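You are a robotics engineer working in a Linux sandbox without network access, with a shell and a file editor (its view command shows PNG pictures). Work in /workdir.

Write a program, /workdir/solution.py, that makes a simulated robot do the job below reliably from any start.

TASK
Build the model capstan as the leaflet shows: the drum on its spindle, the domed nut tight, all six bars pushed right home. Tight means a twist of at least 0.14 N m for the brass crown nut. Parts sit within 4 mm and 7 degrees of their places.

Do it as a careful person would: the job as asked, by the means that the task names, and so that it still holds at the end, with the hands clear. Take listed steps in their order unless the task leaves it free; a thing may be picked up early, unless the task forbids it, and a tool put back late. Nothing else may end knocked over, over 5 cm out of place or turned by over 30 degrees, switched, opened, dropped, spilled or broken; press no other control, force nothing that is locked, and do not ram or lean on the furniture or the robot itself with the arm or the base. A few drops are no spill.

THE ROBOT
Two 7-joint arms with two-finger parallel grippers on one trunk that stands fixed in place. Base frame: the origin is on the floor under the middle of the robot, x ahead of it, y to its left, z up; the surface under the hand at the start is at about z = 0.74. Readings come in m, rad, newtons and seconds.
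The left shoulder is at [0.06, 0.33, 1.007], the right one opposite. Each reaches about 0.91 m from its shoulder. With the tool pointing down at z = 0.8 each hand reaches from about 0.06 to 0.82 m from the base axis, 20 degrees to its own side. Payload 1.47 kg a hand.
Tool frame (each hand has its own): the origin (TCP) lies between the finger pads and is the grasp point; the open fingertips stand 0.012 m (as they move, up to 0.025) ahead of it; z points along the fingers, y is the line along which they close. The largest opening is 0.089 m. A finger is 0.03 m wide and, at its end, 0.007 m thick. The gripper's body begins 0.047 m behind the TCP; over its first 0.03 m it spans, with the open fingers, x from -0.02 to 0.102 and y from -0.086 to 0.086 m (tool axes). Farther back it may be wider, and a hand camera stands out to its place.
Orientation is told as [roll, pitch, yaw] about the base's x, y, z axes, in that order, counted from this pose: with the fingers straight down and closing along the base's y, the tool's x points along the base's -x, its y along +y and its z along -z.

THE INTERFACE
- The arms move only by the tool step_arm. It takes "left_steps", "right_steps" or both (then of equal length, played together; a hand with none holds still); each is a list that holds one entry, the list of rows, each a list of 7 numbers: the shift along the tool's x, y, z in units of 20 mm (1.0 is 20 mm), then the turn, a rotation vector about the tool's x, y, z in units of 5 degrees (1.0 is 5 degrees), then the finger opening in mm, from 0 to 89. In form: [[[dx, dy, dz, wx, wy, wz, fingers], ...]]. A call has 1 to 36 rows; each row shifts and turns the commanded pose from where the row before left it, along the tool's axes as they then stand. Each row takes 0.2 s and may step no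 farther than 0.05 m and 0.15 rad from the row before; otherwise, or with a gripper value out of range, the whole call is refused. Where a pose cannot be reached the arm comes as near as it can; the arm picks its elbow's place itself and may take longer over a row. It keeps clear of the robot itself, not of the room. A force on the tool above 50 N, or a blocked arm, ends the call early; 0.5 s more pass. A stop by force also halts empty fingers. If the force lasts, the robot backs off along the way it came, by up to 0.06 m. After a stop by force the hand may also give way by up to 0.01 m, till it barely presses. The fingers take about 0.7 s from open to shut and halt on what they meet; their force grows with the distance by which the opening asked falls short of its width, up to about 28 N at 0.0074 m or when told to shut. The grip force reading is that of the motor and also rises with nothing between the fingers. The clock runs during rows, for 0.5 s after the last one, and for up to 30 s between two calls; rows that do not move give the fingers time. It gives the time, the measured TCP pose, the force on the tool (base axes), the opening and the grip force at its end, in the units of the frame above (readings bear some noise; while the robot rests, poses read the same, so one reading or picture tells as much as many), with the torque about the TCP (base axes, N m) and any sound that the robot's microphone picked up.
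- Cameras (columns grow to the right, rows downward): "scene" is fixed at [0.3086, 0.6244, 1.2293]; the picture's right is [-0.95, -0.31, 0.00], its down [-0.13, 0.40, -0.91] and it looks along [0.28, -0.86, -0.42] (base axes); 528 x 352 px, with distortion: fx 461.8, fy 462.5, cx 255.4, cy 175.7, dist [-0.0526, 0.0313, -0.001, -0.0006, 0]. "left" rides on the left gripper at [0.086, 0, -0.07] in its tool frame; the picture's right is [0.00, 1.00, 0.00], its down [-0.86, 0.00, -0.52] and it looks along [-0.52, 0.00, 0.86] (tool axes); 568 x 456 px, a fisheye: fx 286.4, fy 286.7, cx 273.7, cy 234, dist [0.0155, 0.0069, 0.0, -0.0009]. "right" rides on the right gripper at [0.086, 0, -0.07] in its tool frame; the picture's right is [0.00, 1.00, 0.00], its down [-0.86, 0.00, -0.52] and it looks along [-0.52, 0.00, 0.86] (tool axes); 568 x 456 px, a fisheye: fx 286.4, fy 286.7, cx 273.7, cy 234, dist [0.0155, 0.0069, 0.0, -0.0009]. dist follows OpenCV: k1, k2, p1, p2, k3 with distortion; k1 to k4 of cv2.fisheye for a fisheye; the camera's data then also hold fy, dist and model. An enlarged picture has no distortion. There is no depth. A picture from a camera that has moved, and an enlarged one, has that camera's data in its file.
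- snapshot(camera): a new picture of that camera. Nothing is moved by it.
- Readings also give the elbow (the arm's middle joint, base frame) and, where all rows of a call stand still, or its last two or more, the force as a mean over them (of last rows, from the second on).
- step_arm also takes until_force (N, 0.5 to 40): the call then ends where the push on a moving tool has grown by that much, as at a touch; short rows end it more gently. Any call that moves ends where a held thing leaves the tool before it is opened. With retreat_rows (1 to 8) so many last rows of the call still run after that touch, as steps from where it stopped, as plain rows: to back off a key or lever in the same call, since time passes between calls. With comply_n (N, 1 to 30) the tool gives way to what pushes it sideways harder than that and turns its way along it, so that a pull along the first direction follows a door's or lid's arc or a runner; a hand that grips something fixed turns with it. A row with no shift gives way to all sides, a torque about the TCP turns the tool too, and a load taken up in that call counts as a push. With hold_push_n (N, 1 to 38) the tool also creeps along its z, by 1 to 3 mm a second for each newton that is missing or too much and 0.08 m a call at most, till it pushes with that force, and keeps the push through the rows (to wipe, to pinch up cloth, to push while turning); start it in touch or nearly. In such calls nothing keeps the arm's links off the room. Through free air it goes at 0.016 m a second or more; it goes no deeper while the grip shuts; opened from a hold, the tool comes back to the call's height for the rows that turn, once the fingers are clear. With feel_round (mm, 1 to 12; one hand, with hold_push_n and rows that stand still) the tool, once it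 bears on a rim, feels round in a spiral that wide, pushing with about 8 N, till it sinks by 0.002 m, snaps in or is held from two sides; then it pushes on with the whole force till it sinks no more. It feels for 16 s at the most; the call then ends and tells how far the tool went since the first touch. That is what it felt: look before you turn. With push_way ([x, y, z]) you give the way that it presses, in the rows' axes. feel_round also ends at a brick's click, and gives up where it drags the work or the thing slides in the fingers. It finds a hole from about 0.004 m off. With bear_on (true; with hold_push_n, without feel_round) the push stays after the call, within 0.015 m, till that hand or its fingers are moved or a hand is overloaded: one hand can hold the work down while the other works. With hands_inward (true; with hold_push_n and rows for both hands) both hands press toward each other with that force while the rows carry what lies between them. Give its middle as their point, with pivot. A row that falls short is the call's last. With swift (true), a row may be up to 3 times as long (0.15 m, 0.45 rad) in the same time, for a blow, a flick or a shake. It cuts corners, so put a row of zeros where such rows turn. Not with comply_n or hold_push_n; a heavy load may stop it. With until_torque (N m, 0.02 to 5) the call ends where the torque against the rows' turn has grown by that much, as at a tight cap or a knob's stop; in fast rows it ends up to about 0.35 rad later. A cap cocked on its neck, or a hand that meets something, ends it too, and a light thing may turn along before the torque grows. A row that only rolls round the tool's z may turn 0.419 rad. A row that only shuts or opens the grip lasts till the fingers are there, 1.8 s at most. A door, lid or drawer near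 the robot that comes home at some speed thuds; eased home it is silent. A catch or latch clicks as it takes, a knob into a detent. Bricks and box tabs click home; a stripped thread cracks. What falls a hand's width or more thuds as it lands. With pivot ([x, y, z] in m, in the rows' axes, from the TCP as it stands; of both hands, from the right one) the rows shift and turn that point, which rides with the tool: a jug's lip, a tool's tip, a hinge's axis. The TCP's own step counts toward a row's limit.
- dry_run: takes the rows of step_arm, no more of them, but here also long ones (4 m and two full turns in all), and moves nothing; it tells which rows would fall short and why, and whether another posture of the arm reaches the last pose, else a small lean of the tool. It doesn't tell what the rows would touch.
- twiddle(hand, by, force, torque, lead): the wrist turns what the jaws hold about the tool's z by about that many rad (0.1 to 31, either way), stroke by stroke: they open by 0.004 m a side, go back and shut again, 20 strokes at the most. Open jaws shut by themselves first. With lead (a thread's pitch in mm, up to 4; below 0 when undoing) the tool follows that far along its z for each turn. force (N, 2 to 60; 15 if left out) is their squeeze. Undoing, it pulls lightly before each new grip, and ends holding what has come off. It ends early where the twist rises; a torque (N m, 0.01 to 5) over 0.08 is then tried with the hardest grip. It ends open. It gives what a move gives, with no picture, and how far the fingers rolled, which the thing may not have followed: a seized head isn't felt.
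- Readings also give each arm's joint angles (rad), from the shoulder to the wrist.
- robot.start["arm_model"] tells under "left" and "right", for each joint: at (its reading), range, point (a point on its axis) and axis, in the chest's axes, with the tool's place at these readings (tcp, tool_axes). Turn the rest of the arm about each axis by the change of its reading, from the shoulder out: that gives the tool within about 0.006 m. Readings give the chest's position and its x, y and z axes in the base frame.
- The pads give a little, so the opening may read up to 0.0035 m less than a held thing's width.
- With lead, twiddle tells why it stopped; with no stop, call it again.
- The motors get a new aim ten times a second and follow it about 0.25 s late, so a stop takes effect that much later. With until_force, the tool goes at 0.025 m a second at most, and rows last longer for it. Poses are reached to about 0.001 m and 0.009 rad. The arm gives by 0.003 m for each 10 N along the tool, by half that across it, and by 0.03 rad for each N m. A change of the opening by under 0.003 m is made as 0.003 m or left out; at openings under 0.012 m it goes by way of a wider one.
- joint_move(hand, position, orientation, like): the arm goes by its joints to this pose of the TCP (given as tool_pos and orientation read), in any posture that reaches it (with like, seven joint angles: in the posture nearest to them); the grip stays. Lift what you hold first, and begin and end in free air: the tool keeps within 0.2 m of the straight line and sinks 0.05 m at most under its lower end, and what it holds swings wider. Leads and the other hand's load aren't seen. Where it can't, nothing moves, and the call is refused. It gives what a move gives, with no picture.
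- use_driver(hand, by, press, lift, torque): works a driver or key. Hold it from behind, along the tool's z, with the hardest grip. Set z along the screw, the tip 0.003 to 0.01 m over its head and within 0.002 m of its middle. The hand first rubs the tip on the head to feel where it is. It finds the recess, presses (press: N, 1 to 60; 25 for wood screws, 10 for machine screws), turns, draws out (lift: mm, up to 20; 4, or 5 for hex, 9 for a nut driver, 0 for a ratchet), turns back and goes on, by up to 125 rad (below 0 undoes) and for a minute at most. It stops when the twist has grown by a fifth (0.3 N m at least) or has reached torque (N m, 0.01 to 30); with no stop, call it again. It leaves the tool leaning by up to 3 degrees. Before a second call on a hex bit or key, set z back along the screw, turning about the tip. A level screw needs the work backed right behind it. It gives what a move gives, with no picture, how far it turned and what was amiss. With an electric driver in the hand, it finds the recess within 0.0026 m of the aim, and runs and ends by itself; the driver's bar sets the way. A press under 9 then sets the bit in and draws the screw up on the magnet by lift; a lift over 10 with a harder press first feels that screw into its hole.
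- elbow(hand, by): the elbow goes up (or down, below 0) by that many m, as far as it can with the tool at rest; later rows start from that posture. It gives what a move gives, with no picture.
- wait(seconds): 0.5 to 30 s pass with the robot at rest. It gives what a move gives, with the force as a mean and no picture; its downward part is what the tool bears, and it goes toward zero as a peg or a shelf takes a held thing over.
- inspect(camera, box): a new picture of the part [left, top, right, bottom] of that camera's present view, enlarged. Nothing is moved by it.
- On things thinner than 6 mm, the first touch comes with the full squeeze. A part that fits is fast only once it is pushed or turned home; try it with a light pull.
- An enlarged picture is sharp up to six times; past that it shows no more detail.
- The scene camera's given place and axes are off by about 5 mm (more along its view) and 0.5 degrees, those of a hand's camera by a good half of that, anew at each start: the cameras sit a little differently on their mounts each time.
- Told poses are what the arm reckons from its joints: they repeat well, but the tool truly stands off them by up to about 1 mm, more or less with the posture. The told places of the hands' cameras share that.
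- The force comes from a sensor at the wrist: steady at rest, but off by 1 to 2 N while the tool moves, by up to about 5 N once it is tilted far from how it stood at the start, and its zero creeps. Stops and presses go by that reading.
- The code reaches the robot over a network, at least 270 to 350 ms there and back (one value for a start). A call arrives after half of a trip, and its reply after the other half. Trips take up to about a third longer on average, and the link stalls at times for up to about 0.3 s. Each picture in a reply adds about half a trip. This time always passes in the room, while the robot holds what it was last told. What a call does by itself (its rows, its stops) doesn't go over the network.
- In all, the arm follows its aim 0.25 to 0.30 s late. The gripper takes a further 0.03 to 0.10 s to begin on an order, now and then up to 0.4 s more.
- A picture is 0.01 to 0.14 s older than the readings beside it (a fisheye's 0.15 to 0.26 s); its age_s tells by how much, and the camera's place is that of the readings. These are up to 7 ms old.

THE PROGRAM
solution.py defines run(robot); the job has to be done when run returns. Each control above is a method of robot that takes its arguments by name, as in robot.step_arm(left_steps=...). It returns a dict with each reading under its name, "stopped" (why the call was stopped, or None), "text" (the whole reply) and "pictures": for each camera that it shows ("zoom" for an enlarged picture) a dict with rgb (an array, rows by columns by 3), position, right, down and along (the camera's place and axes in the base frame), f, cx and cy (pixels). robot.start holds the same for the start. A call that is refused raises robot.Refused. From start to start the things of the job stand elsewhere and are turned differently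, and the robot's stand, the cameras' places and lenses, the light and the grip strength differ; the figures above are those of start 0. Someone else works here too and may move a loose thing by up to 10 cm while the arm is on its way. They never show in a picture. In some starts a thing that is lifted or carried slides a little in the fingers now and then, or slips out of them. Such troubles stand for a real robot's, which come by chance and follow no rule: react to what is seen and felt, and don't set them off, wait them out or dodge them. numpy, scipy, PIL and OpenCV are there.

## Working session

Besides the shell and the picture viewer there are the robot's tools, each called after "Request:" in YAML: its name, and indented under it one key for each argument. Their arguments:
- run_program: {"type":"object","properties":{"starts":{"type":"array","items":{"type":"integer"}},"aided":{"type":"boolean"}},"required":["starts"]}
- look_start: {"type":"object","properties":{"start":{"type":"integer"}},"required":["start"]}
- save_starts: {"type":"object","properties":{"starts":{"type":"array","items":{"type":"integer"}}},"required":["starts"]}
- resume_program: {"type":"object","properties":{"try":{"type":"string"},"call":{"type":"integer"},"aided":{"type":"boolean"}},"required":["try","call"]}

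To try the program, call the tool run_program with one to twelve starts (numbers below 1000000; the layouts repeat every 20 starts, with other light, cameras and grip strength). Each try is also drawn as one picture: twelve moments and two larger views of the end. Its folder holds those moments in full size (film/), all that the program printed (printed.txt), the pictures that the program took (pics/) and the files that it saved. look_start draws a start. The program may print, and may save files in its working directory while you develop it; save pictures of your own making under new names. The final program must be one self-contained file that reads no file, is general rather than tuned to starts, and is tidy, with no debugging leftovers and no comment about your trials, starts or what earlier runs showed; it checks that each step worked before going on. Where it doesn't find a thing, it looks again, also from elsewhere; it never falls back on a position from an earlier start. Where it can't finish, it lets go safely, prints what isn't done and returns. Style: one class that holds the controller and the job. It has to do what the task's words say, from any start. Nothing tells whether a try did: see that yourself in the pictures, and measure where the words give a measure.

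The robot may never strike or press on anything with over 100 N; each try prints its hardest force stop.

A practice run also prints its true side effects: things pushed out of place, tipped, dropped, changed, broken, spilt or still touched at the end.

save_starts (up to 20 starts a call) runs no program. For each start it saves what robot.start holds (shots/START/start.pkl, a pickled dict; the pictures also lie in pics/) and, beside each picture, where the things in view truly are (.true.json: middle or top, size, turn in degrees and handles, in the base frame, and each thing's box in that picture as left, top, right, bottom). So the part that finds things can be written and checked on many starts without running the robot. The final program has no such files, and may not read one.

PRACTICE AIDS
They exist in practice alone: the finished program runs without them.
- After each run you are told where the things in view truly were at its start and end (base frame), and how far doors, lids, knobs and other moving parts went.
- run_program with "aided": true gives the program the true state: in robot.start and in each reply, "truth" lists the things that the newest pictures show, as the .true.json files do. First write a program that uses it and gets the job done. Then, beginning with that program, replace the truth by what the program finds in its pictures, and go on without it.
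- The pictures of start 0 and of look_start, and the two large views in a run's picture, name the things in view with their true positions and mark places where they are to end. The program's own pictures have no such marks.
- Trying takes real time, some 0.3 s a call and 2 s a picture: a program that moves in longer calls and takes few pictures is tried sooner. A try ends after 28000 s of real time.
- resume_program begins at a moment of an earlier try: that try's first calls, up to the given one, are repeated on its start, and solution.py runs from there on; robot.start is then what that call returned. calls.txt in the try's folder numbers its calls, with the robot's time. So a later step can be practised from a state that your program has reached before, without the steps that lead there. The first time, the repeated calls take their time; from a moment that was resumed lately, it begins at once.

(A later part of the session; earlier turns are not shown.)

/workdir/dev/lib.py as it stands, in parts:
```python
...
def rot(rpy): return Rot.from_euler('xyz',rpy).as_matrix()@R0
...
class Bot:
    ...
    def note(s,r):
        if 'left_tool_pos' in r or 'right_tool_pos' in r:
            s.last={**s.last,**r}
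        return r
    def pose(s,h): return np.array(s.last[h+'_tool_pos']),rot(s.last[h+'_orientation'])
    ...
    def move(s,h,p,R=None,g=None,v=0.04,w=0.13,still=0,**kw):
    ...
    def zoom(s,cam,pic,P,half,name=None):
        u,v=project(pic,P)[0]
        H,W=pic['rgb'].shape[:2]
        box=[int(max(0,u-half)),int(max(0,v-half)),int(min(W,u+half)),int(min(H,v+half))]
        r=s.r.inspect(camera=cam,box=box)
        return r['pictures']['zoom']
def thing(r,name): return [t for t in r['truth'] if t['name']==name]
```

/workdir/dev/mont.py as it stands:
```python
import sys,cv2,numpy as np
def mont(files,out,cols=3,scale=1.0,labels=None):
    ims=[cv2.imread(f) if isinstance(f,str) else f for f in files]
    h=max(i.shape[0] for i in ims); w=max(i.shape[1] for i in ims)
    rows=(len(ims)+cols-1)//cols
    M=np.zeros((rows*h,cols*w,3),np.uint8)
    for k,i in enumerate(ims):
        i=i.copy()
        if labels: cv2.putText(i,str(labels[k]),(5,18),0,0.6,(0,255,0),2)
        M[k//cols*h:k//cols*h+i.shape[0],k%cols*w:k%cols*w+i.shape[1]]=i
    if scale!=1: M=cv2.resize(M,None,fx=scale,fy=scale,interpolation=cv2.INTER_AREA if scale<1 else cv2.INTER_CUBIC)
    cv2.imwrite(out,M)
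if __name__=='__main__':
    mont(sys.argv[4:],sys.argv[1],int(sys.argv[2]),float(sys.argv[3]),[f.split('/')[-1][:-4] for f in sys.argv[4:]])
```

View /workdir/dev/a.png

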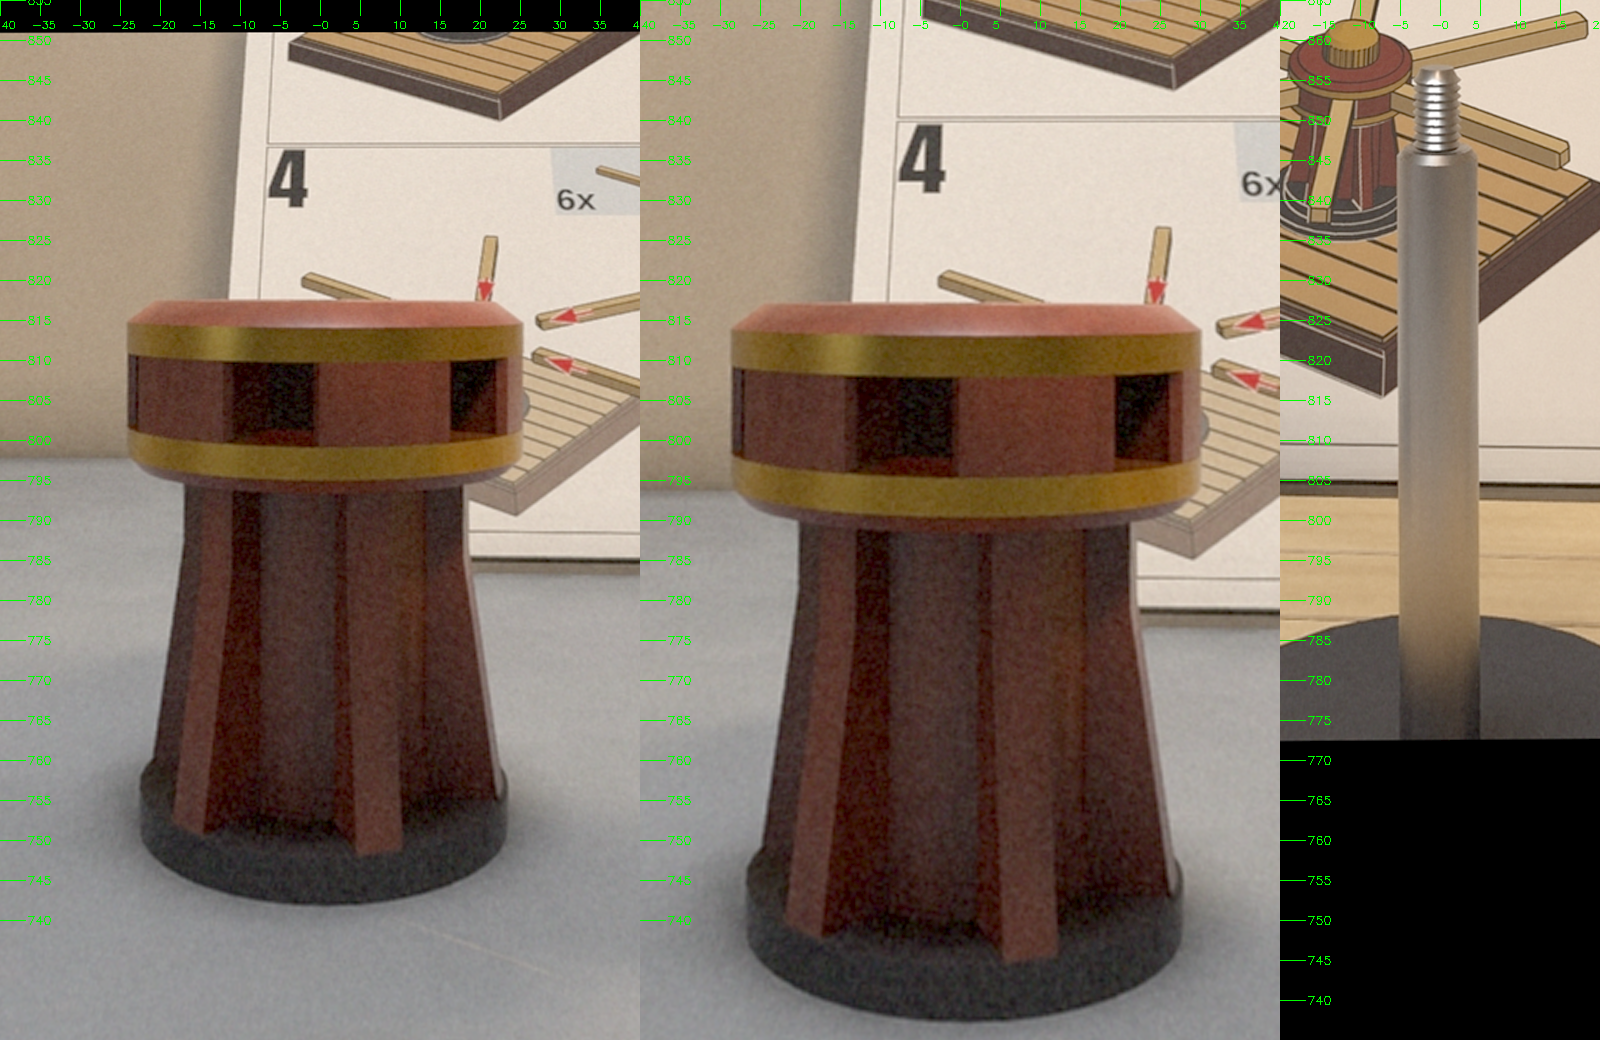

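```bash
cd /workdir; sed -i "s/def thing(r,name): return \[t for t in r\['truth'\] if/def thing(r,name): return [t for t in r['truth']['things'] if/" dev/lib.py
cat >> dev/lib.py <<'E'
def brief(tag,r,h):
    print(tag,'|',r.get('clock'),r['stopped'],r[h+'_tool_pos'],r[h+'_orientation'],'F',r[h+'_force'],'T',r[h+'_ft_torque'],'w',r[h+'_width'],r[h+'_grip_force'])
    std=('clock','left_','right_','chest')
    for l in r['text'].split('\n'):
        if not l.startswith(std): print('     >',l)
def tr(r,names=('planked capstan base','capstan drum','brass crown nut')):
    for t in r['truth']['things']:
        if t['name'] in names: print('     T',t['name'],t['centre'],t['yaw'],t['tilt'],t['foot_top_z'])
E
cat dev/lib.py > solution.py; cat >> solution.py <<'E'
def run(robot):
    b=Bot(robot)
    st=robot.start
    B=np.array(thing(st,'planked capstan base')[0]['centre']); D=np.array(thing(st,'capstan drum')[0]['centre']); N=np.array(thing(st,'brass crown nut')[0]['centre'])
    L='left';Rr='right'
    R=rot([0,-0.4,0])
    b.move(L,[D[0],D[1],0.88],R)
    brief('at',b.move(L,[D[0],D[1],0.806],R,v=0.02),L)
    brief('grip',b.move(L,[D[0],D[1],0.806],R,g=0,still=3),L)
    brief('lift',b.move(L,[D[0],D[1],0.935],R,v=0.02,still=3),L)
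    brief('over',b.move(L,[B[0],B[1],0.935],R,v=0.02,still=3),L)
    r=robot.snapshot(camera=L); tr(r)
    brief('down',b.move(L,[B[0],B[1],0.815],R,v=0.005,until_force=6),L)
    r=robot.snapshot(camera=L); tr(r)
    p,_=b.pose(L)
    brief('open',b.move(L,p,R,g=89,still=2),L)
    b.move(L,p+[-0.03,0,0.08],R)
    r=robot.snapshot(camera=L); tr(r)
    b.move(L,[0.42,0.2,0.95],rot([0,0,0]))
    R=rot([0,0,1.57])
    b.move(Rr,[N[0],N[1],0.86],R,g=50)
    brief('at',b.move(Rr,[N[0],N[1],0.77],R,v=0.02),Rr)
    brief('at',b.move(Rr,[N[0],N[1],0.75],R,v=0.002,until_force=3),Rr)
    p,_=b.pose(Rr)
    brief('up',b.move(Rr,p+[0,0,0.012],R,g=32),Rr)
    brief('at',b.move(Rr,[N[0],N[1],0.75],R,v=0.002,until_force=3),Rr)
    p,_=b.pose(Rr)
    brief('up',b.move(Rr,p+[0,0,0.002],R,g=32),Rr)
    p,_=b.pose(Rr)
    brief('grip',b.move(Rr,p,R,g=0,still=3),Rr)
    brief('lift',b.move(Rr,[N[0],N[1],0.89],R,v=0.02,still=3),Rr)
    brief('over',b.move(Rr,[B[0],B[1],0.885],R,v=0.02,still=3),Rr)
    r=robot.snapshot(camera=Rr); tr(r)
    b.zoom(Rr,r['pictures'][Rr],[B[0],B[1],0.862],70)
    brief('down',b.move(Rr,[B[0],B[1],0.85],R,v=0.002,until_force=3),Rr)
    r=robot.snapshot(camera=Rr); tr(r)
    for k in range(3):
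        r=b.note(robot.twiddle(hand=Rr,by=20,lead=1.0,torque=0.2)); brief('tw',r,Rr)
        r=robot.snapshot(camera=Rr); tr(r)
E
```

```text
(no output)
```

Request:
run_program:
  starts: [0]
  aided: true

```text
start 0: the program crashed; ended at 0 s after 0 calls; force stops 0; side effects: none; picture: runs/003_start0/film.png
truly, at the start (base frame, m): planked capstan base middle [0.51, -0.052, 0.798], turned -93.0 degrees; capstan drum middle [0.552, 0.104, 0.778], turned -97.0 degrees; capstan bar middle [0.554, -0.316, 0.757], turned -77.0 degrees; capstan bar middle [0.595, -0.308, 0.757], turned -82.0 degrees; capstan bar middle [0.636, -0.3, 0.757], turned -78.0 degrees; capstan bar middle [0.677, -0.292, 0.757], turned -76.0 degrees; capstan bar middle [0.719, -0.284, 0.757], turned -81.0 degrees; capstan bar middle [0.76, -0.276, 0.757], turned -79.0 degrees; brass crown nut middle [0.504, -0.181, 0.748], turned 45.0 degrees; orange funnel middle [0.508, 0.26, 0.761], turned -90.0 degrees; brass thumb nut middle [0.573, 0.26, 0.748], turned 90.0 degrees; safety goggles middle [0.15, -0.7, 0.987], turned -180.0 degrees; brass thumb nut middle [0.635, 0.26, 0.748], turned 90.0 degrees; towing winch middle [0.441, 0.335, 0.753], turned -96.0 degrees; ballast bar middle [0.503, 0.335, 0.748], turned -93.0 degrees; ballast bar middle [0.553, 0.335, 0.748], turned -87.0 degrees
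truly, at the end (base frame, m): planked capstan base middle [0.51, -0.052, 0.798], turned -93.0 degrees; capstan drum middle [0.552, 0.104, 0.778], turned -97.0 degrees; capstan bar middle [0.554, -0.316, 0.757], turned -77.0 degrees; capstan bar middle [0.595, -0.308, 0.757], turned -82.0 degrees; capstan bar middle [0.636, -0.3, 0.757], turned -78.0 degrees; capstan bar middle [0.677, -0.292, 0.757], turned -76.0 degrees; capstan bar middle [0.719, -0.284, 0.757], turned -81.0 degrees; capstan bar middle [0.76, -0.276, 0.757], turned -79.0 degrees; brass crown nut middle [0.504, -0.181, 0.748], turned 45.0 degrees; orange funnel middle [0.508, 0.26, 0.761], turned -90.0 degrees; brass thumb nut middle [0.573, 0.26, 0.748], turned 90.0 degrees; safety goggles middle [0.15, -0.7, 0.987], turned -180.0 degrees; brass thumb nut middle [0.635, 0.26, 0.748], turned 90.0 degrees; towing winch middle [0.441, 0.335, 0.753], turned -96.0 degrees; ballast bar middle [0.503, 0.335, 0.748], turned -93.0 degrees; ballast bar middle [0.553, 0.335, 0.748], turned -87.0 degrees
Traceback (most recent call last):
  File "solution.py", line 63, in run
    B=np.array(thing(st,'planked capstan base')[0]['centre']); D=np.array(thing(st,'capstan drum')[0]['centre']); N=np.array(thing(st,'brass crown nut')[0]['centre'])
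               ~~~~~^^^^^^^^^^^^^^^^^^^^^^^^^^^
  File "solution.py", line 51, in thing
    def thing(r,name): return [t for t in r['truth']['things'] if t['name']==name]
                                          ~~~~~~~~~~^^^^^^^^^^
TypeError: list indices must be integers or slices, not str
```

```bash
cd /workdir; head -c 400 runs/002_start1/printed.txt; echo; python3 - <<'E'
s=open('/workdir/runs/002_start1/printed.txt').read().split('\n')
import re
print(re.findall(r"\{'(?!name)[a-z_]+': .{0,60}",s[1]))
E
for f in dev/lib.py solution.py; do sed -i "s/r\['truth'\]\['things'\]/things(r)/" $f; sed -i "s/^def thing(r,name)/def things(r):\n    out={}\n    for e in r['truth']:\n        for t in (e['things'] if 'things' in e else [e]): out[(t['name'],tuple(t['centre']))]=t\n    return list(out.values())\ndef thing(r,name)/" $f; done
```

```text
<class 'list'>
[{'name': 'planked capstan base', 'centre': [0.679, -0.045, 0.798], 'size': [0.17, 0.17, 0.116], 'yaw': -93.0, 'tilt': 0, 'foot_top_z': [0.74, 0.856]}, {'name': 'capstan drum', 'centre': [0.663, 0.158, 0.778], 'size': [0.058, 0.058, 0.076], 'yaw': 46.0, 'tilt': 0, 'foot_top_z': [0.74, 0.816]}, {'name': 'capstan bar', 'centre': [0.493, -0.256, 0.757], 'size': [0.11, 0.01, 0.01], 'yaw
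[]
```

Request:
run_program:
  starts: [0]
  aided: true

```text
start 0: the program ran to its end; ended at 204 s after 31 calls; force stops 0; side effects: none; picture: runs/004_start0/film.png
truly, at the start (base frame, m): planked capstan base middle [0.51, -0.052, 0.798], turned -93.0 degrees; capstan drum middle [0.552, 0.104, 0.778], turned -97.0 degrees; capstan bar middle [0.554, -0.316, 0.757], turned -77.0 degrees; capstan bar middle [0.595, -0.308, 0.757], turned -82.0 degrees; capstan bar middle [0.636, -0.3, 0.757], turned -78.0 degrees; capstan bar middle [0.677, -0.292, 0.757], turned -76.0 degrees; capstan bar middle [0.719, -0.284, 0.757], turned -81.0 degrees; capstan bar middle [0.76, -0.276, 0.757], turned -79.0 degrees; brass crown nut middle [0.504, -0.181, 0.748], turned 45.0 degrees; orange funnel middle [0.508, 0.26, 0.761], turned -90.0 degrees; brass thumb nut middle [0.573, 0.26, 0.748], turned 90.0 degrees; safety goggles middle [0.15, -0.7, 0.987], turned -180.0 degrees; brass thumb nut middle [0.635, 0.26, 0.748], turned 90.0 degrees; towing winch middle [0.441, 0.335, 0.753], turned -96.0 degrees; ballast bar middle [0.503, 0.335, 0.748], turned -93.0 degrees; ballast bar middle [0.553, 0.335, 0.748], turned -87.0 degrees
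truly, at the end (base frame, m): planked capstan base middle [0.51, -0.052, 0.798], turned -92.0 degrees; capstan drum middle [0.51, -0.053, 0.807], turned -97.0 degrees; capstan bar middle [0.554, -0.316, 0.757], turned -77.0 degrees; capstan bar middle [0.595, -0.308, 0.757], turned -82.0 degrees; capstan bar middle [0.636, -0.3, 0.757], turned -78.0 degrees; capstan bar middle [0.677, -0.292, 0.757], turned -76.0 degrees; capstan bar middle [0.719, -0.284, 0.757], turned -81.0 degrees; capstan bar middle [0.76, -0.276, 0.757], turned -79.0 degrees; brass crown nut middle [0.51, -0.052, 0.854], turned 47.0 degrees; orange funnel middle [0.508, 0.26, 0.761], turned -90.0 degrees; towing winch middle [0.441, 0.335, 0.753], turned -96.0 degrees; ballast bar middle [0.503, 0.335, 0.748], turned -93.0 degrees; brass thumb nut middle [0.573, 0.26, 0.748], turned 90.0 degrees; ballast bar middle [0.553, 0.335, 0.748], turned -87.0 degrees; brass thumb nut middle [0.635, 0.26, 0.748], turned 90.0 degrees; capstan leaflet middle [0.806, 0.027, 0.873], turned -93.0 degrees
, 0.889] [0.0, -0.002, 1.569] F [-0.4, 0.1, -0.7] T [-0.01, -0.06, -0.01] w 0.026 28.2
     > right joints allow a turn about the tool's z of: [1.047, -5.76]
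over | 44.1 None [0.5099, -0.052, 0.8846] [-0.002, 0.005, 1.567] F [-0.1, -0.1, -0.4] T [0.01, -0.02, 0.0] w 0.026 27.9
     > right joints allow a turn about the tool's z of: [0.698, -5.934]
     T planked capstan base [0.51, -0.052, 0.798] -93.0 0 [0.74, 0.856]
     T capstan drum [0.51, -0.052, 0.807] -97.0 0 [0.769, 0.845]
     T brass crown nut [0.51, -0.052, 0.866] 45.0 0 [0.857, 0.875]
down | 46.9 stopped in row 5 (right hand): the force on the tool changed by as much as was asked; the commanded pose now lies on the row's line, as far along as the tool got [0.5101, -0.0522, 0.8786] [-0.002, 0.005, 1.567] F [-0.4, -0.3, 0.3] T [0.03, -0.04, 0.01] w 0.026 28.0
     > right joints allow a turn about the tool's z of: [0.698, -5.934]
     > stopped in row 5 (right hand): the force on the tool changed by as much as was asked; the commanded pose now lies on the row's line, as far along as the tool got
     T planked capstan base [0.51, -0.052, 0.798] -92.0 0 [0.74, 0.856]
     T capstan drum [0.51, -0.053, 0.807] -97.0 0 [0.769, 0.845]
     T brass crown nut [0.51, -0.052, 0.86] 45.0 0 [0.852, 0.869]
tw | 107.6 None [0.5103, -0.052, 0.8758] [0.012, 0.011, 1.204] F [-0.4, -0.1, 0.0] T [0.02, -0.07, 0.0] w 0.0393 0.0
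     > fingers rolled: 16.057
     > strokes: 6
     T planked capstan base [0.51, -0.052, 0.798] -92.0 0 [0.74, 0.856]
     T capstan drum [0.51, -0.053, 0.807] -97.0 0 [0.769, 0.845]
     T brass crown nut [0.51, -0.052, 0.858] -156.0 0 [0.849, 0.866]
tw | 168.8 None [0.5108, -0.0515, 0.8735] [0.014, 0.004, 1.018] F [-0.3, -0.1, 0.1] T [0.02, -0.05, 0.0] w 0.0393 0.0
     > fingers rolled: 15.882
     > strokes: 6
     T planked capstan base [0.51, -0.052, 0.798] -92.0 0 [0.74, 0.856]
     T capstan drum [0.51, -0.053, 0.807] -97.0 0 [0.769, 0.845]
     T brass crown nut [0.51, -0.052, 0.855] 14.0 0 [0.847, 0.864]
tw | 203.4 the twist at the wrist rose to the torque asked for [0.5104, -0.0519, 0.8725] [0.004, -0.019, 2.452] F [-0.3, 0.1, 0.0] T [0.0, -0.05, 0.0] w 0.0393 0.0
     > fingers rolled: 5.568
     > strokes: 4
     > stopped: the twist at the wrist rose to the torque asked for
     T planked capstan base [0.51, -0.052, 0.798] -92.0 0 [0.74, 0.856]
     T capstan drum [0.51, -0.053, 0.807] -97.0 0 [0.769, 0.845]
     T brass crown nut [0.51, -0.052, 0.854] 47.0 0 [0.846, 0.863]
```

```bash
cd /workdir; grep -v "joints allow" runs/004_start0/printed.txt | cut -c1-260 | head -32
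```

```text
at | 3.4 None [0.5532, 0.1044, 0.8053] [-0.002, -0.402, -0.003] F [-0.3, 0.0, -0.1] T [0.01, -0.07, 0.01] w 0.0889 0.1
grip | 5.1 None [0.5523, 0.1042, 0.8054] [0.0, -0.4, 0.0] F [0.1, -0.1, 0.0] T [0.0, 0.0, 0.01] w 0.0572 28.1
lift | 8.0 None [0.5509, 0.1039, 0.9361] [0.0, -0.4, 0.0] F [0.1, 0.2, -1.3] T [-0.02, -0.02, -0.01] w 0.0572 28.1
over | 11.3 None [0.511, -0.0516, 0.935] [0.0, -0.4, 0.002] F [0.1, 0.2, -1.0] T [-0.03, 0.0, -0.01] w 0.0572 27.7
     T planked capstan base [0.51, -0.052, 0.798] -93.0 0 [0.74, 0.856]
     T capstan drum [0.511, -0.052, 0.908] -97.0 0 [0.87, 0.946]
     T brass crown nut [0.504, -0.181, 0.748] 45.0 0 [0.74, 0.757]
down | 17.3 stopped in row 23 (left hand): the force on the tool changed by as much as was asked; the commanded pose now lies on the row's line, as far along as the tool got [0.5102, -0.0525, 0.8344] [0.0, -0.4, 0.0] F [-0.4, 0.0, 0.3] T [0.05, -0.04, 0.02] w 
     > stopped in row 23 (left hand): the force on the tool changed by as much as was asked; the commanded pose now lies on the row's line, as far along as the tool got
     T planked capstan base [0.51, -0.052, 0.798] -93.0 0 [0.74, 0.856]
     T capstan drum [0.51, -0.052, 0.807] -97.0 0 [0.769, 0.845]
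     T brass crown nut [0.504, -0.181, 0.748] 45.0 0 [0.74, 0.757]
open | 19.7 None [0.5101, -0.0515, 0.8343] [0.0, -0.4, 0.0] F [0.1, -0.1, 0.2] T [0.02, 0.02, 0.01] w 0.0889 0.0
     T planked capstan base [0.51, -0.052, 0.798] -93.0 0 [0.74, 0.856]
     T capstan drum [0.51, -0.052, 0.807] -97.0 0 [0.769, 0.845]
     T brass crown nut [0.504, -0.181, 0.748] 45.0 0 [0.74, 0.757]
at | 29.6 None [0.5034, -0.1811, 0.7701] [-0.002, 0.004, 1.571] F [-0.3, -0.2, -0.1] T [0.04, -0.05, 0.0] w 0.0499 0.1
at | 31.7 stopped in row 6 (right hand): the force on the tool changed by as much as was asked; the commanded pose now lies on the row's line, as far along as the tool got [0.5041, -0.1813, 0.763] [-0.002, 0.004, 1.571] F [-0.2, -0.1, 0.7] T [-0.02, -0.03, 0.0
     > stopped in row 6 (right hand): the force on the tool changed by as much as was asked; the commanded pose now lies on the row's line, as far along as the tool got
up | 33.3 None [0.5037, -0.1811, 0.7746] [0.0, -0.005, 1.562] F [0.0, -0.3, -0.2] T [0.05, 0.01, 0.0] w 0.032 0.1
at | 35.6 stopped in row 7 (right hand): the force on the tool changed by as much as was asked; the commanded pose now lies on the row's line, as far along as the tool got [0.5035, -0.1808, 0.765] [0.0, -0.005, 1.571] F [0.0, -0.3, 0.2] T [0.05, 0.0, -0.01] w 
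     > stopped in row 7 (right hand): the force on the tool changed by as much as was asked; the commanded pose now lies on the row's line, as far along as the tool got
up | 36.7 None [0.5049, -0.1811, 0.7672] [-0.004, 0.004, 1.571] F [-0.2, 0.2, -0.1] T [-0.01, -0.03, 0.0] w 0.032 0.1
grip | 38.4 None [0.5048, -0.1809, 0.7672] [0.007, -0.002, 1.571] F [-0.1, 0.0, 0.3] T [0.02, -0.06, 0.0] w 0.026 27.2
lift | 41.2 None [0.5034, -0.1809, 0.889] [0.0, -0.002, 1.569] F [-0.4, 0.1, -0.7] T [-0.01, -0.06, -0.01] w 0.026 28.2
over | 44.1 None [0.5099, -0.052, 0.8846] [-0.002, 0.005, 1.567] F [-0.1, -0.1, -0.4] T [0.01, -0.02, 0.0] w 0.026 27.9
     T planked capstan base [0.51, -0.052, 0.798] -93.0 0 [0.74, 0.856]
     T capstan drum [0.51, -0.052, 0.807] -97.0 0 [0.769, 0.845]
     T brass crown nut [0.51, -0.052, 0.866] 45.0 0 [0.857, 0.875]
down | 46.9 stopped in row 5 (right hand): the force on the tool changed by as much as was asked; the commanded pose now lies on the row's line, as far along as the tool got [0.5101, -0.0522, 0.8786] [-0.002, 0.005, 1.567] F [-0.4, -0.3, 0.3] T [0.03, -0.04, 0
     > stopped in row 5 (right hand): the force on the tool changed by as much as was asked; the commanded pose now lies on the row's line, as far along as the tool got
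     T planked capstan base [0.51, -0.052, 0.798] -92.0 0 [0.74, 0.856]
```

View /workdir/runs/004_start0/film.png

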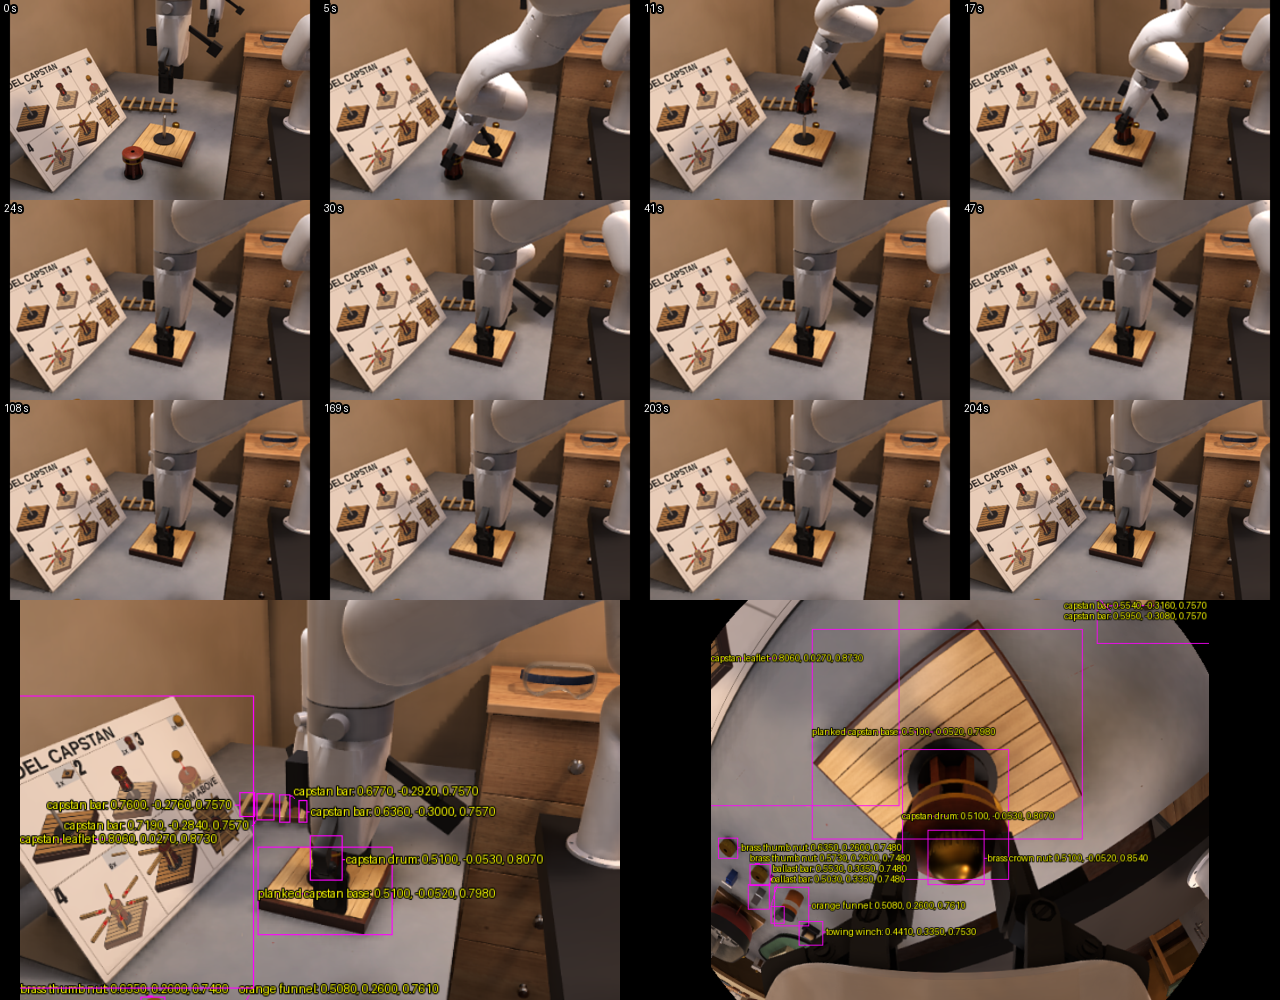

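```bash
cd /workdir; sed -i "s/if not l.startswith(std): print/if not l.startswith(std) and 'joints allow' not in l and not l.startswith('stopped in row'): print/; s/r.get('clock'),r\['stopped'\],/r.get('clock'),(r['stopped'] or '')[:70],/" dev/lib.py
cat dev/lib.py > solution.py; cat >> solution.py <<'E'
def trb(r):
    for t in things(r):
        if t['name'] in ('planked capstan base','capstan drum') or (t['name']=='capstan bar' and t['centre'][2]>0.76): print('     T',t['name'],t['centre'],t['yaw'],t['tilt'],t['foot_top_z'])
def run(robot):
    b=Bot(robot)
    L='left';H='right'
    b.grip[H]=40
    p,R=b.pose(H)
    b.move(H,p+[0,0,0.05])
    B=np.array([0.51,-0.0525,0]); C=np.array([0.554,-0.316,0.757]); yaw=np.radians(103)
    R=rot([0,0,yaw]); u=np.array([np.cos(yaw),np.sin(yaw),0])
    G=C-0.010*u
    b.move(H,[G[0],G[1],0.90],R,g=28)
    b.move(H,[G[0],G[1],0.80],R,g=28)
    r=robot.snapshot(camera=H); b.zoom(H,r['pictures'][H],C,110)
    brief('at',b.move(H,[G[0],G[1],0.772],R,v=0.005,until_force=4),H)
    brief('grip',b.move(H,[G[0],G[1],0.772],R,g=0,still=3),H)
    brief('lift',b.move(H,[G[0],G[1],0.8475],R,v=0.02,still=3),H)
    yaw=np.radians(83); R=rot([0,0,yaw]); u=np.array([np.cos(yaw),np.sin(yaw),0])
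    P=B-u*(0.029+0.065+0.005); P[2]=0.8475
    b.move(H,P-0.03*u,R,v=0.02)
    brief('pre',b.move(H,P,R,v=0.01,still=3),H)
    r=robot.snapshot(camera=H); trb(r); b.zoom(H,r['pictures'][H],B-u*0.04+[0,0,0.83],70)
    b.move(L,[0.42,-0.03,0.90],rot([0,-0.5,-0.6]))
    r=robot.snapshot(camera=L); b.zoom(L,r['pictures'][L],B-u*0.06+[0,0,0.83],110)
    for k in range(1,19):
        r=b.move(H,P+u*0.002*k,R,v=0.001,still=3); brief('push%d'%k,r,H)
        if k%3==0: trb(robot.snapshot(camera=H))
        if np.linalg.norm(r[H+'_force'])>30: break
    r=robot.snapshot(camera=H); trb(r); b.zoom(H,r['pictures'][H],B-u*0.04+[0,0,0.83],70)
E
```

```text
(no output)
```

Request:
resume_program:
  try: "004_start0"
  call: 31
  aided: true

```text
start 0: the program ran to its end; ended at 265 s after 41 calls; force stops 0; side effects: cs bar0 is still touched; picture: runs/005_start0/film.png
truly, at the start (base frame, m): planked capstan base middle [0.51, -0.052, 0.798], turned -93.0 degrees; capstan drum middle [0.552, 0.104, 0.778], turned -97.0 degrees; capstan bar middle [0.554, -0.316, 0.757], turned -77.0 degrees; capstan bar middle [0.595, -0.308, 0.757], turned -82.0 degrees; capstan bar middle [0.636, -0.3, 0.757], turned -78.0 degrees; capstan bar middle [0.677, -0.292, 0.757], turned -76.0 degrees; capstan bar middle [0.719, -0.284, 0.757], turned -81.0 degrees; capstan bar middle [0.76, -0.276, 0.757], turned -79.0 degrees; brass crown nut middle [0.504, -0.181, 0.748], turned 45.0 degrees; orange funnel middle [0.508, 0.26, 0.761], turned -90.0 degrees; brass thumb nut middle [0.573, 0.26, 0.748], turned 90.0 degrees; safety goggles middle [0.15, -0.7, 0.987], turned -180.0 degrees; brass thumb nut middle [0.635, 0.26, 0.748], turned 90.0 degrees; towing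 winch middle [0.441, 0.335, 0.753], turned -96.0 degrees; ballast bar middle [0.503, 0.335, 0.748], turned -93.0 degrees; ballast bar middle [0.553, 0.335, 0.748], turned -87.0 degrees
truly, at the end (base frame, m): planked capstan base middle [0.512, -0.04, 0.798], turned -92.0 degrees; capstan drum middle [0.512, -0.039, 0.807], turned -97.0 degrees; capstan bar middle [0.504, -0.105, 0.833], turned -97.0 degrees; capstan bar middle [0.595, -0.308, 0.757], turned -82.0 degrees; capstan bar middle [0.636, -0.3, 0.757], turned -78.0 degrees; capstan bar middle [0.677, -0.292, 0.757], turned -76.0 degrees; capstan bar middle [0.719, -0.284, 0.757], turned -81.0 degrees; capstan bar middle [0.76, -0.276, 0.757], turned -79.0 degrees; brass crown nut middle [0.512, -0.04, 0.854], turned 47.0 degrees; bar rest middle [0.657, -0.296, 0.746], turned -79.0 degrees; capstan leaflet middle [0.806, 0.027, 0.873], turned -93.0 degrees; orange funnel middle [0.508, 0.26, 0.761], turned -90.0 degrees; brass thumb nut middle [0.573, 0.26, 0.748], turned 90.0 degrees; brass thumb nut middle [0.635, 0.26, 0.748], turned 90.0 degrees
-0.129, 0.833] -97.0 0 [0.828, 0.838]
push7 | 239.4  [0.4999, -0.1367, 0.8471] [0.002, 0.002, 1.452] F [-0.4, 0.0, -0.6] T [0.0, -0.06, -0.01] w 0.0099 28.1
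push8 | 241.3  [0.4995, -0.1357, 0.8476] [-0.002, -0.005, 1.444] F [-0.5, -0.9, -2.1] T [-0.11, -0.05, -0.01] w 0.0099 27.9
push9 | 243.3  [0.5008, -0.132, 0.848] [-0.002, 0.0, 1.452] F [-0.2, -0.2, -1.7] T [-0.1, -0.04, -0.01] w 0.0099 28.3
     T planked capstan base [0.51, -0.052, 0.798] -92.0 0 [0.74, 0.856]
     T capstan drum [0.51, -0.052, 0.808] -97.0 1 [0.769, 0.846]
     T capstan bar [0.502, -0.122, 0.834] -97.0 0 [0.828, 0.839]
push10 | 245.7  [0.5003, -0.1311, 0.8478] [-0.002, -0.002, 1.452] F [-0.2, 0.1, -0.9] T [-0.07, -0.05, -0.02] w 0.0099 28.1
push11 | 247.8  [0.4998, -0.1295, 0.8473] [0.005, 0.005, 1.443] F [-0.2, 0.0, -0.5] T [0.0, -0.06, -0.01] w 0.0099 27.7
push12 | 249.9  [0.5006, -0.1276, 0.8473] [0.002, 0.0, 1.447] F [-0.2, -2.8, -1.6] T [-0.1, -0.07, -0.05] w 0.0099 27.9
     T planked capstan base [0.51, -0.052, 0.798] -92.0 0 [0.74, 0.856]
     T capstan drum [0.51, -0.052, 0.807] -97.0 0 [0.769, 0.845]
     T capstan bar [0.502, -0.117, 0.833] -97.0 0 [0.828, 0.838]
push13 | 252.5  [0.5013, -0.126, 0.8477] [0.004, -0.002, 1.447] F [-1.3, -4.6, -0.4] T [-0.1, -0.06, 0.01] w 0.0099 28.2
push14 | 254.7  [0.502, -0.1235, 0.8477] [-0.003, 0.0, 1.45] F [-0.6, -6.0, 0.8] T [0.01, -0.02, -0.03] w 0.0099 28.3
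push15 | 256.9  [0.5017, -0.1208, 0.8477] [-0.005, 0.0, 1.449] F [0.0, -5.1, 0.2] T [-0.08, -0.05, -0.09] w 0.0099 27.9
     T planked capstan base [0.511, -0.046, 0.798] -92.0 0 [0.74, 0.856]
     T capstan drum [0.512, -0.045, 0.807] -98.0 0 [0.769, 0.845]
     T capstan bar [0.503, -0.111, 0.833] -97.0 0 [0.828, 0.838]
push16 | 259.3  [0.5018, -0.1194, 0.8475] [-0.003, 0.0, 1.449] F [-0.7, -5.5, 0.3] T [-0.03, -0.11, -0.05] w 0.0099 27.8
push17 | 261.4  [0.5019, -0.1164, 0.8475] [0.009, 0.0, 1.447] F [-1.0, -5.1, 0.1] T [-0.07, -0.07, -0.02] w 0.0099 28.1
push18 | 263.3  [0.5021, -0.1147, 0.8475] [-0.005, -0.003, 1.449] F [-0.7, -5.1, 0.4] T [-0.06, -0.08, -0.05] w 0.0099 28.0
     T planked capstan base [0.512, -0.04, 0.798] -92.0 0 [0.74, 0.856]
     T capstan drum [0.512, -0.039, 0.808] -97.0 0 [0.77, 0.846]
     T capstan bar [0.504, -0.105, 0.833] -97.0 0 [0.828, 0.838]
     T planked capstan base [0.512, -0.04, 0.798] -92.0 0 [0.74, 0.856]
     T capstan drum [0.512, -0.039, 0.808] -97.0 0 [0.769, 0.846]
     T capstan bar [0.504, -0.105, 0.833] -97.0 0 [0.828, 0.838]
```

```bash
cd /workdir/runs/005_start0/; tail -3 calls.txt; head -12 printed.txt | cut -c1-200; cd pics; ls | grep png | tr '\n' ' '; python3 ../../../dev/mont.py /workdir/dev/a.png 2 1 $(ls *zoom.png | tail -4)
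```

```text
70 263.6 s snapshot
71 264.1 s snapshot
72 264.6 s inspect
at | 212.1  [0.5563, -0.326, 0.7715] [0.002, -0.001, 1.801] F [-0.2, 0.1, 0.3] T [-0.01, -0.04, 0.0] w 0.0281 0.0
grip | 213.8  [0.5562, -0.3261, 0.7725] [0.002, -0.002, 1.799] F [-0.5, 0.0, 0.2] T [0.02, -0.08, 0.0] w 0.0099 27.8
lift | 216.0  [0.556, -0.326, 0.8464] [-0.001, -0.001, 1.791] F [-0.6, 0.1, 0.1] T [-0.01, -0.09, -0.01] w 0.0099 27.4
pre | 220.8  [0.4985, -0.1503, 0.847] [0.002, -0.002, 1.444] F [-0.3, 0.2, 0.1] T [-0.01, -0.05, 0.0] w 0.0099 27.8
     T planked capstan base [0.51, -0.052, 0.798] -92.0 0 [0.74, 0.856]
     T capstan drum [0.51, -0.053, 0.807] -97.0 0 [0.769, 0.845]
     T capstan bar [0.5, -0.14, 0.833] -97.0 0 [0.828, 0.838]
push1 | 226.7  [0.4979, -0.1485, 0.8479] [0.002, -0.002, 1.452] F [-0.2, -0.1, 0.0] T [0.03, -0.04, -0.01] w 0.0099 27.8
push2 | 228.6  [0.4986, -0.1472, 0.8469] [0.002, -0.002, 1.452] F [-0.3, 0.0, 0.0] T [0.01, -0.06, 0.0] w 0.0099 28.2
push3 | 230.7  [0.4987, -0.1446, 0.8477] [-0.002, 0.007, 1.443] F [-0.4, -0.1, 0.0] T [0.01, -0.06, 0.0] w 0.0099 28.0
     T planked capstan base [0.51, -0.052, 0.798] -92.0 0 [0.74, 0.856]
     T capstan drum [0.51, -0.053, 0.807] -97.0 0 [0.769, 0.845]
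043_right.png 047_right.png 048_zoom.png 055_right.png 056_zoom.png 058_left.png 059_zoom.png 064_right.png 068_right.png 073_right.png 077_right.png 082_right.png 086_right.png 087_right.png 088_zoom.png 
```

View /workdir/dev/a.png

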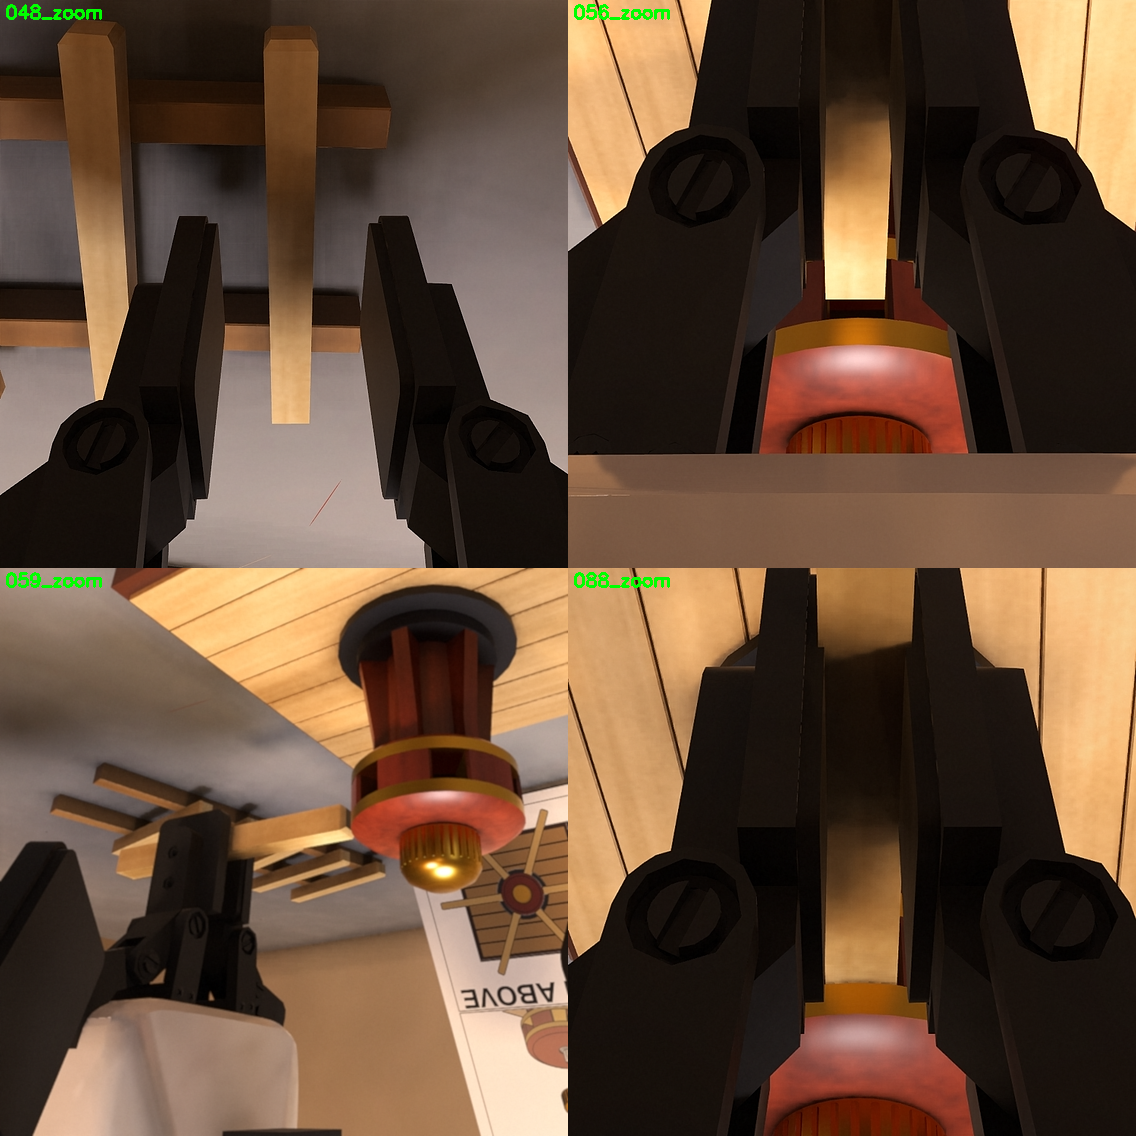

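```bash
cd /workdir; cat >> dev/lib.py <<'E'
def trb(r):
    for t in things(r):
        if t['name'] in ('planked capstan base','capstan drum','brass crown nut') or (t['name']=='capstan bar' and t['centre'][2]>0.76): print('     T',t['name'],t['centre'],t['yaw'],t['tilt'],t['foot_top_z'])
E
cat dev/lib.py > solution.py; cat >> solution.py <<'E'
def run(robot):
    b=Bot(robot)
    b.note(robot.wait(seconds=0.5))
    L='left';H='right'
    b.grip[H]=0
    B=np.array([0.512,-0.040,0]); 
    yaw=np.radians(83); R=rot([0,0,yaw]); u=np.array([np.cos(yaw),np.sin(yaw),0])
    RL=rot([0,-0.7,np.radians(-97)])
    b.move(L,[0.42,0.08,0.93],RL)
    b.move(L,B+0.05*u+[0,0,0.88],RL)
    brief('L',b.move(L,B+0.008*u+[0,0,0.838],RL,v=0.01),L)
    brief('L',b.move(L,B+0.008*u+[0,0,0.838],RL,g=0,still=3),L)
    P,_=b.pose(H)
    trb(robot.snapshot(camera=H))
    for k in range(1,12):
        r=b.move(H,P+u*0.0015*k,R,v=0.001,still=3); brief('push%d'%k,r,H); brief('      L',r,L)
        trb(robot.snapshot(camera=H))
        if np.linalg.norm(r[H+'_force'])>28: break
    p,_=b.pose(H)
    for k in range(1,8):
        r=b.move(H,p-u*0.002*k,R,v=0.001,still=3); brief('pull%d'%k,r,H); 
        if r[H+'_force']@u<-3 and k>6: break
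        if r[H+'_force']@u>3: break
    trb(robot.snapshot(camera=H))
E
```

```text
(no output)
```

Request:
resume_program:
  try: "005_start0"
  call: 72
  aided: true

```text
start 0: the program ran to its end; ended at 316 s after 36 calls; force stops 0; side effects: cs bar0 is still touched; picture: runs/006_start0/film.png
truly, at the start (base frame, m): planked capstan base middle [0.51, -0.052, 0.798], turned -93.0 degrees; capstan drum middle [0.552, 0.104, 0.778], turned -97.0 degrees; capstan bar middle [0.554, -0.316, 0.757], turned -77.0 degrees; capstan bar middle [0.595, -0.308, 0.757], turned -82.0 degrees; capstan bar middle [0.636, -0.3, 0.757], turned -78.0 degrees; capstan bar middle [0.677, -0.292, 0.757], turned -76.0 degrees; capstan bar middle [0.719, -0.284, 0.757], turned -81.0 degrees; capstan bar middle [0.76, -0.276, 0.757], turned -79.0 degrees; brass crown nut middle [0.504, -0.181, 0.748], turned 45.0 degrees; orange funnel middle [0.508, 0.26, 0.761], turned -90.0 degrees; brass thumb nut middle [0.573, 0.26, 0.748], turned 90.0 degrees; safety goggles middle [0.15, -0.7, 0.987], turned -180.0 degrees; brass thumb nut middle [0.635, 0.26, 0.748], turned 90.0 degrees; towing winch middle [0.441, 0.335, 0.753], turned -96.0 degrees; ballast bar middle [0.503, 0.335, 0.748], turned -93.0 degrees; ballast bar middle [0.553, 0.335, 0.748], turned -87.0 degrees
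truly, at the end (base frame, m): planked capstan base middle [0.514, -0.022, 0.798], turned -92.0 degrees; capstan drum middle [0.514, -0.022, 0.807], turned -97.0 degrees; capstan bar middle [0.504, -0.102, 0.833], turned -97.0 degrees; capstan bar middle [0.595, -0.308, 0.757], turned -82.0 degrees; capstan bar middle [0.636, -0.3, 0.757], turned -78.0 degrees; capstan bar middle [0.677, -0.292, 0.757], turned -76.0 degrees; capstan bar middle [0.719, -0.284, 0.757], turned -81.0 degrees; capstan bar middle [0.76, -0.276, 0.757], turned -79.0 degrees; brass crown nut middle [0.514, -0.022, 0.854], turned 47.0 degrees; bar rest middle [0.657, -0.296, 0.746], turned -79.0 degrees; orange funnel middle [0.508, 0.26, 0.761], turned -90.0 degrees; brass thumb nut middle [0.573, 0.26, 0.748], turned 90.0 degrees; capstan leaflet middle [0.806, 0.027, 0.873], turned -93.0 degrees; towing winch middle [0.441, 0.335, 0.753], turned -96.0 degrees; ballast bar middle [0.503, 0.335, 0.748], turned -93.0 degrees; brass thumb nut middle [0.635, 0.26, 0.748], turned 90.0 degrees
0, -0.08, 0.02] w 0.0099 28.2
      L | 295.9  [0.422, 0.042, 0.918] [-0.028, -0.634, -1.314] F [0.5, 0.1, 0.1] T [0.0, 0.06, -0.05] w 0.0 22.7
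     T planked capstan base [0.514, -0.025, 0.798] -92.0 0 [0.74, 0.856]
     T capstan drum [0.514, -0.025, 0.807] -97.0 0 [0.769, 0.845]
     T capstan bar [0.506, -0.09, 0.833] -97.0 0 [0.828, 0.838]
     T brass crown nut [0.514, -0.025, 0.854] 47.0 0 [0.846, 0.863]
push10 | 298.3  [0.5042, -0.0982, 0.8473] [0.0, 0.002, 1.447] F [-0.2, -4.7, 0.1] T [-0.04, -0.1, -0.07] w 0.0099 28.0
      L | 298.3  [0.422, 0.042, 0.918] [-0.028, -0.634, -1.314] F [0.7, 0.2, 0.3] T [0.0, 0.08, -0.06] w 0.0 22.4
     T planked capstan base [0.514, -0.023, 0.798] -92.0 0 [0.74, 0.856]
     T capstan drum [0.514, -0.023, 0.807] -97.0 0 [0.769, 0.845]
     T capstan bar [0.506, -0.088, 0.833] -97.0 0 [0.828, 0.838]
     T brass crown nut [0.514, -0.023, 0.854] 47.0 0 [0.846, 0.863]
push11 | 300.7  [0.5044, -0.0973, 0.8474] [0.0, 0.002, 1.449] F [-1.0, -5.6, 0.4] T [-0.01, -0.08, -0.02] w 0.0099 28.1
      L | 300.7  [0.422, 0.042, 0.918] [-0.028, -0.634, -1.314] F [0.6, 0.2, 0.3] T [0.0, 0.07, -0.05] w 0.0 22.4
     T planked capstan base [0.514, -0.022, 0.798] -92.0 0 [0.74, 0.856]
     T capstan drum [0.514, -0.022, 0.807] -97.0 0 [0.769, 0.845]
     T capstan bar [0.506, -0.087, 0.833] -97.0 0 [0.828, 0.838]
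     T brass crown nut [0.514, -0.022, 0.854] 47.0 0 [0.846, 0.863]
pull1 | 303.0  [0.5043, -0.0973, 0.8472] [0.0, 0.0, 1.45] F [-0.2, -1.0, -0.5] T [-0.01, -0.08, -0.03] w 0.0099 28.3
pull2 | 305.3  [0.5034, -0.1008, 0.847] [0.0, 0.0, 1.45] F [-0.5, 0.3, -0.3] T [-0.04, -0.09, -0.01] w 0.0099 27.2
pull3 | 307.4  [0.5041, -0.1037, 0.8473] [0.0, 0.0, 1.45] F [-0.3, 0.5, -1.0] T [-0.07, -0.06, 0.01] w 0.0099 28.5
pull4 | 309.3  [0.5032, -0.1048, 0.8477] [0.0, 0.0, 1.45] F [-0.2, 0.4, -1.3] T [-0.06, -0.03, 0.01] w 0.0099 27.8
pull5 | 311.3  [0.5034, -0.1075, 0.8473] [0.0, 0.0, 1.45] F [-0.7, 0.1, -1.0] T [-0.01, -0.1, 0.01] w 0.0099 27.8
pull6 | 313.2  [0.5024, -0.1085, 0.847] [0.0, 0.0, 1.45] F [-0.5, 0.2, -0.5] T [-0.04, -0.09, 0.0] w 0.0099 28.2
pull7 | 315.3  [0.5029, -0.112, 0.8474] [0.0, 0.0, 1.442] F [0.1, 0.2, -0.7] T [-0.04, 0.0, -0.01] w 0.0099 28.3
     T planked capstan base [0.514, -0.022, 0.798] -92.0 0 [0.74, 0.856]
     T capstan drum [0.514, -0.022, 0.807] -97.0 0 [0.769, 0.845]
     T capstan bar [0.504, -0.102, 0.833] -97.0 0 [0.828, 0.838]
     T brass crown nut [0.514, -0.022, 0.854] 47.0 0 [0.846, 0.863]
```

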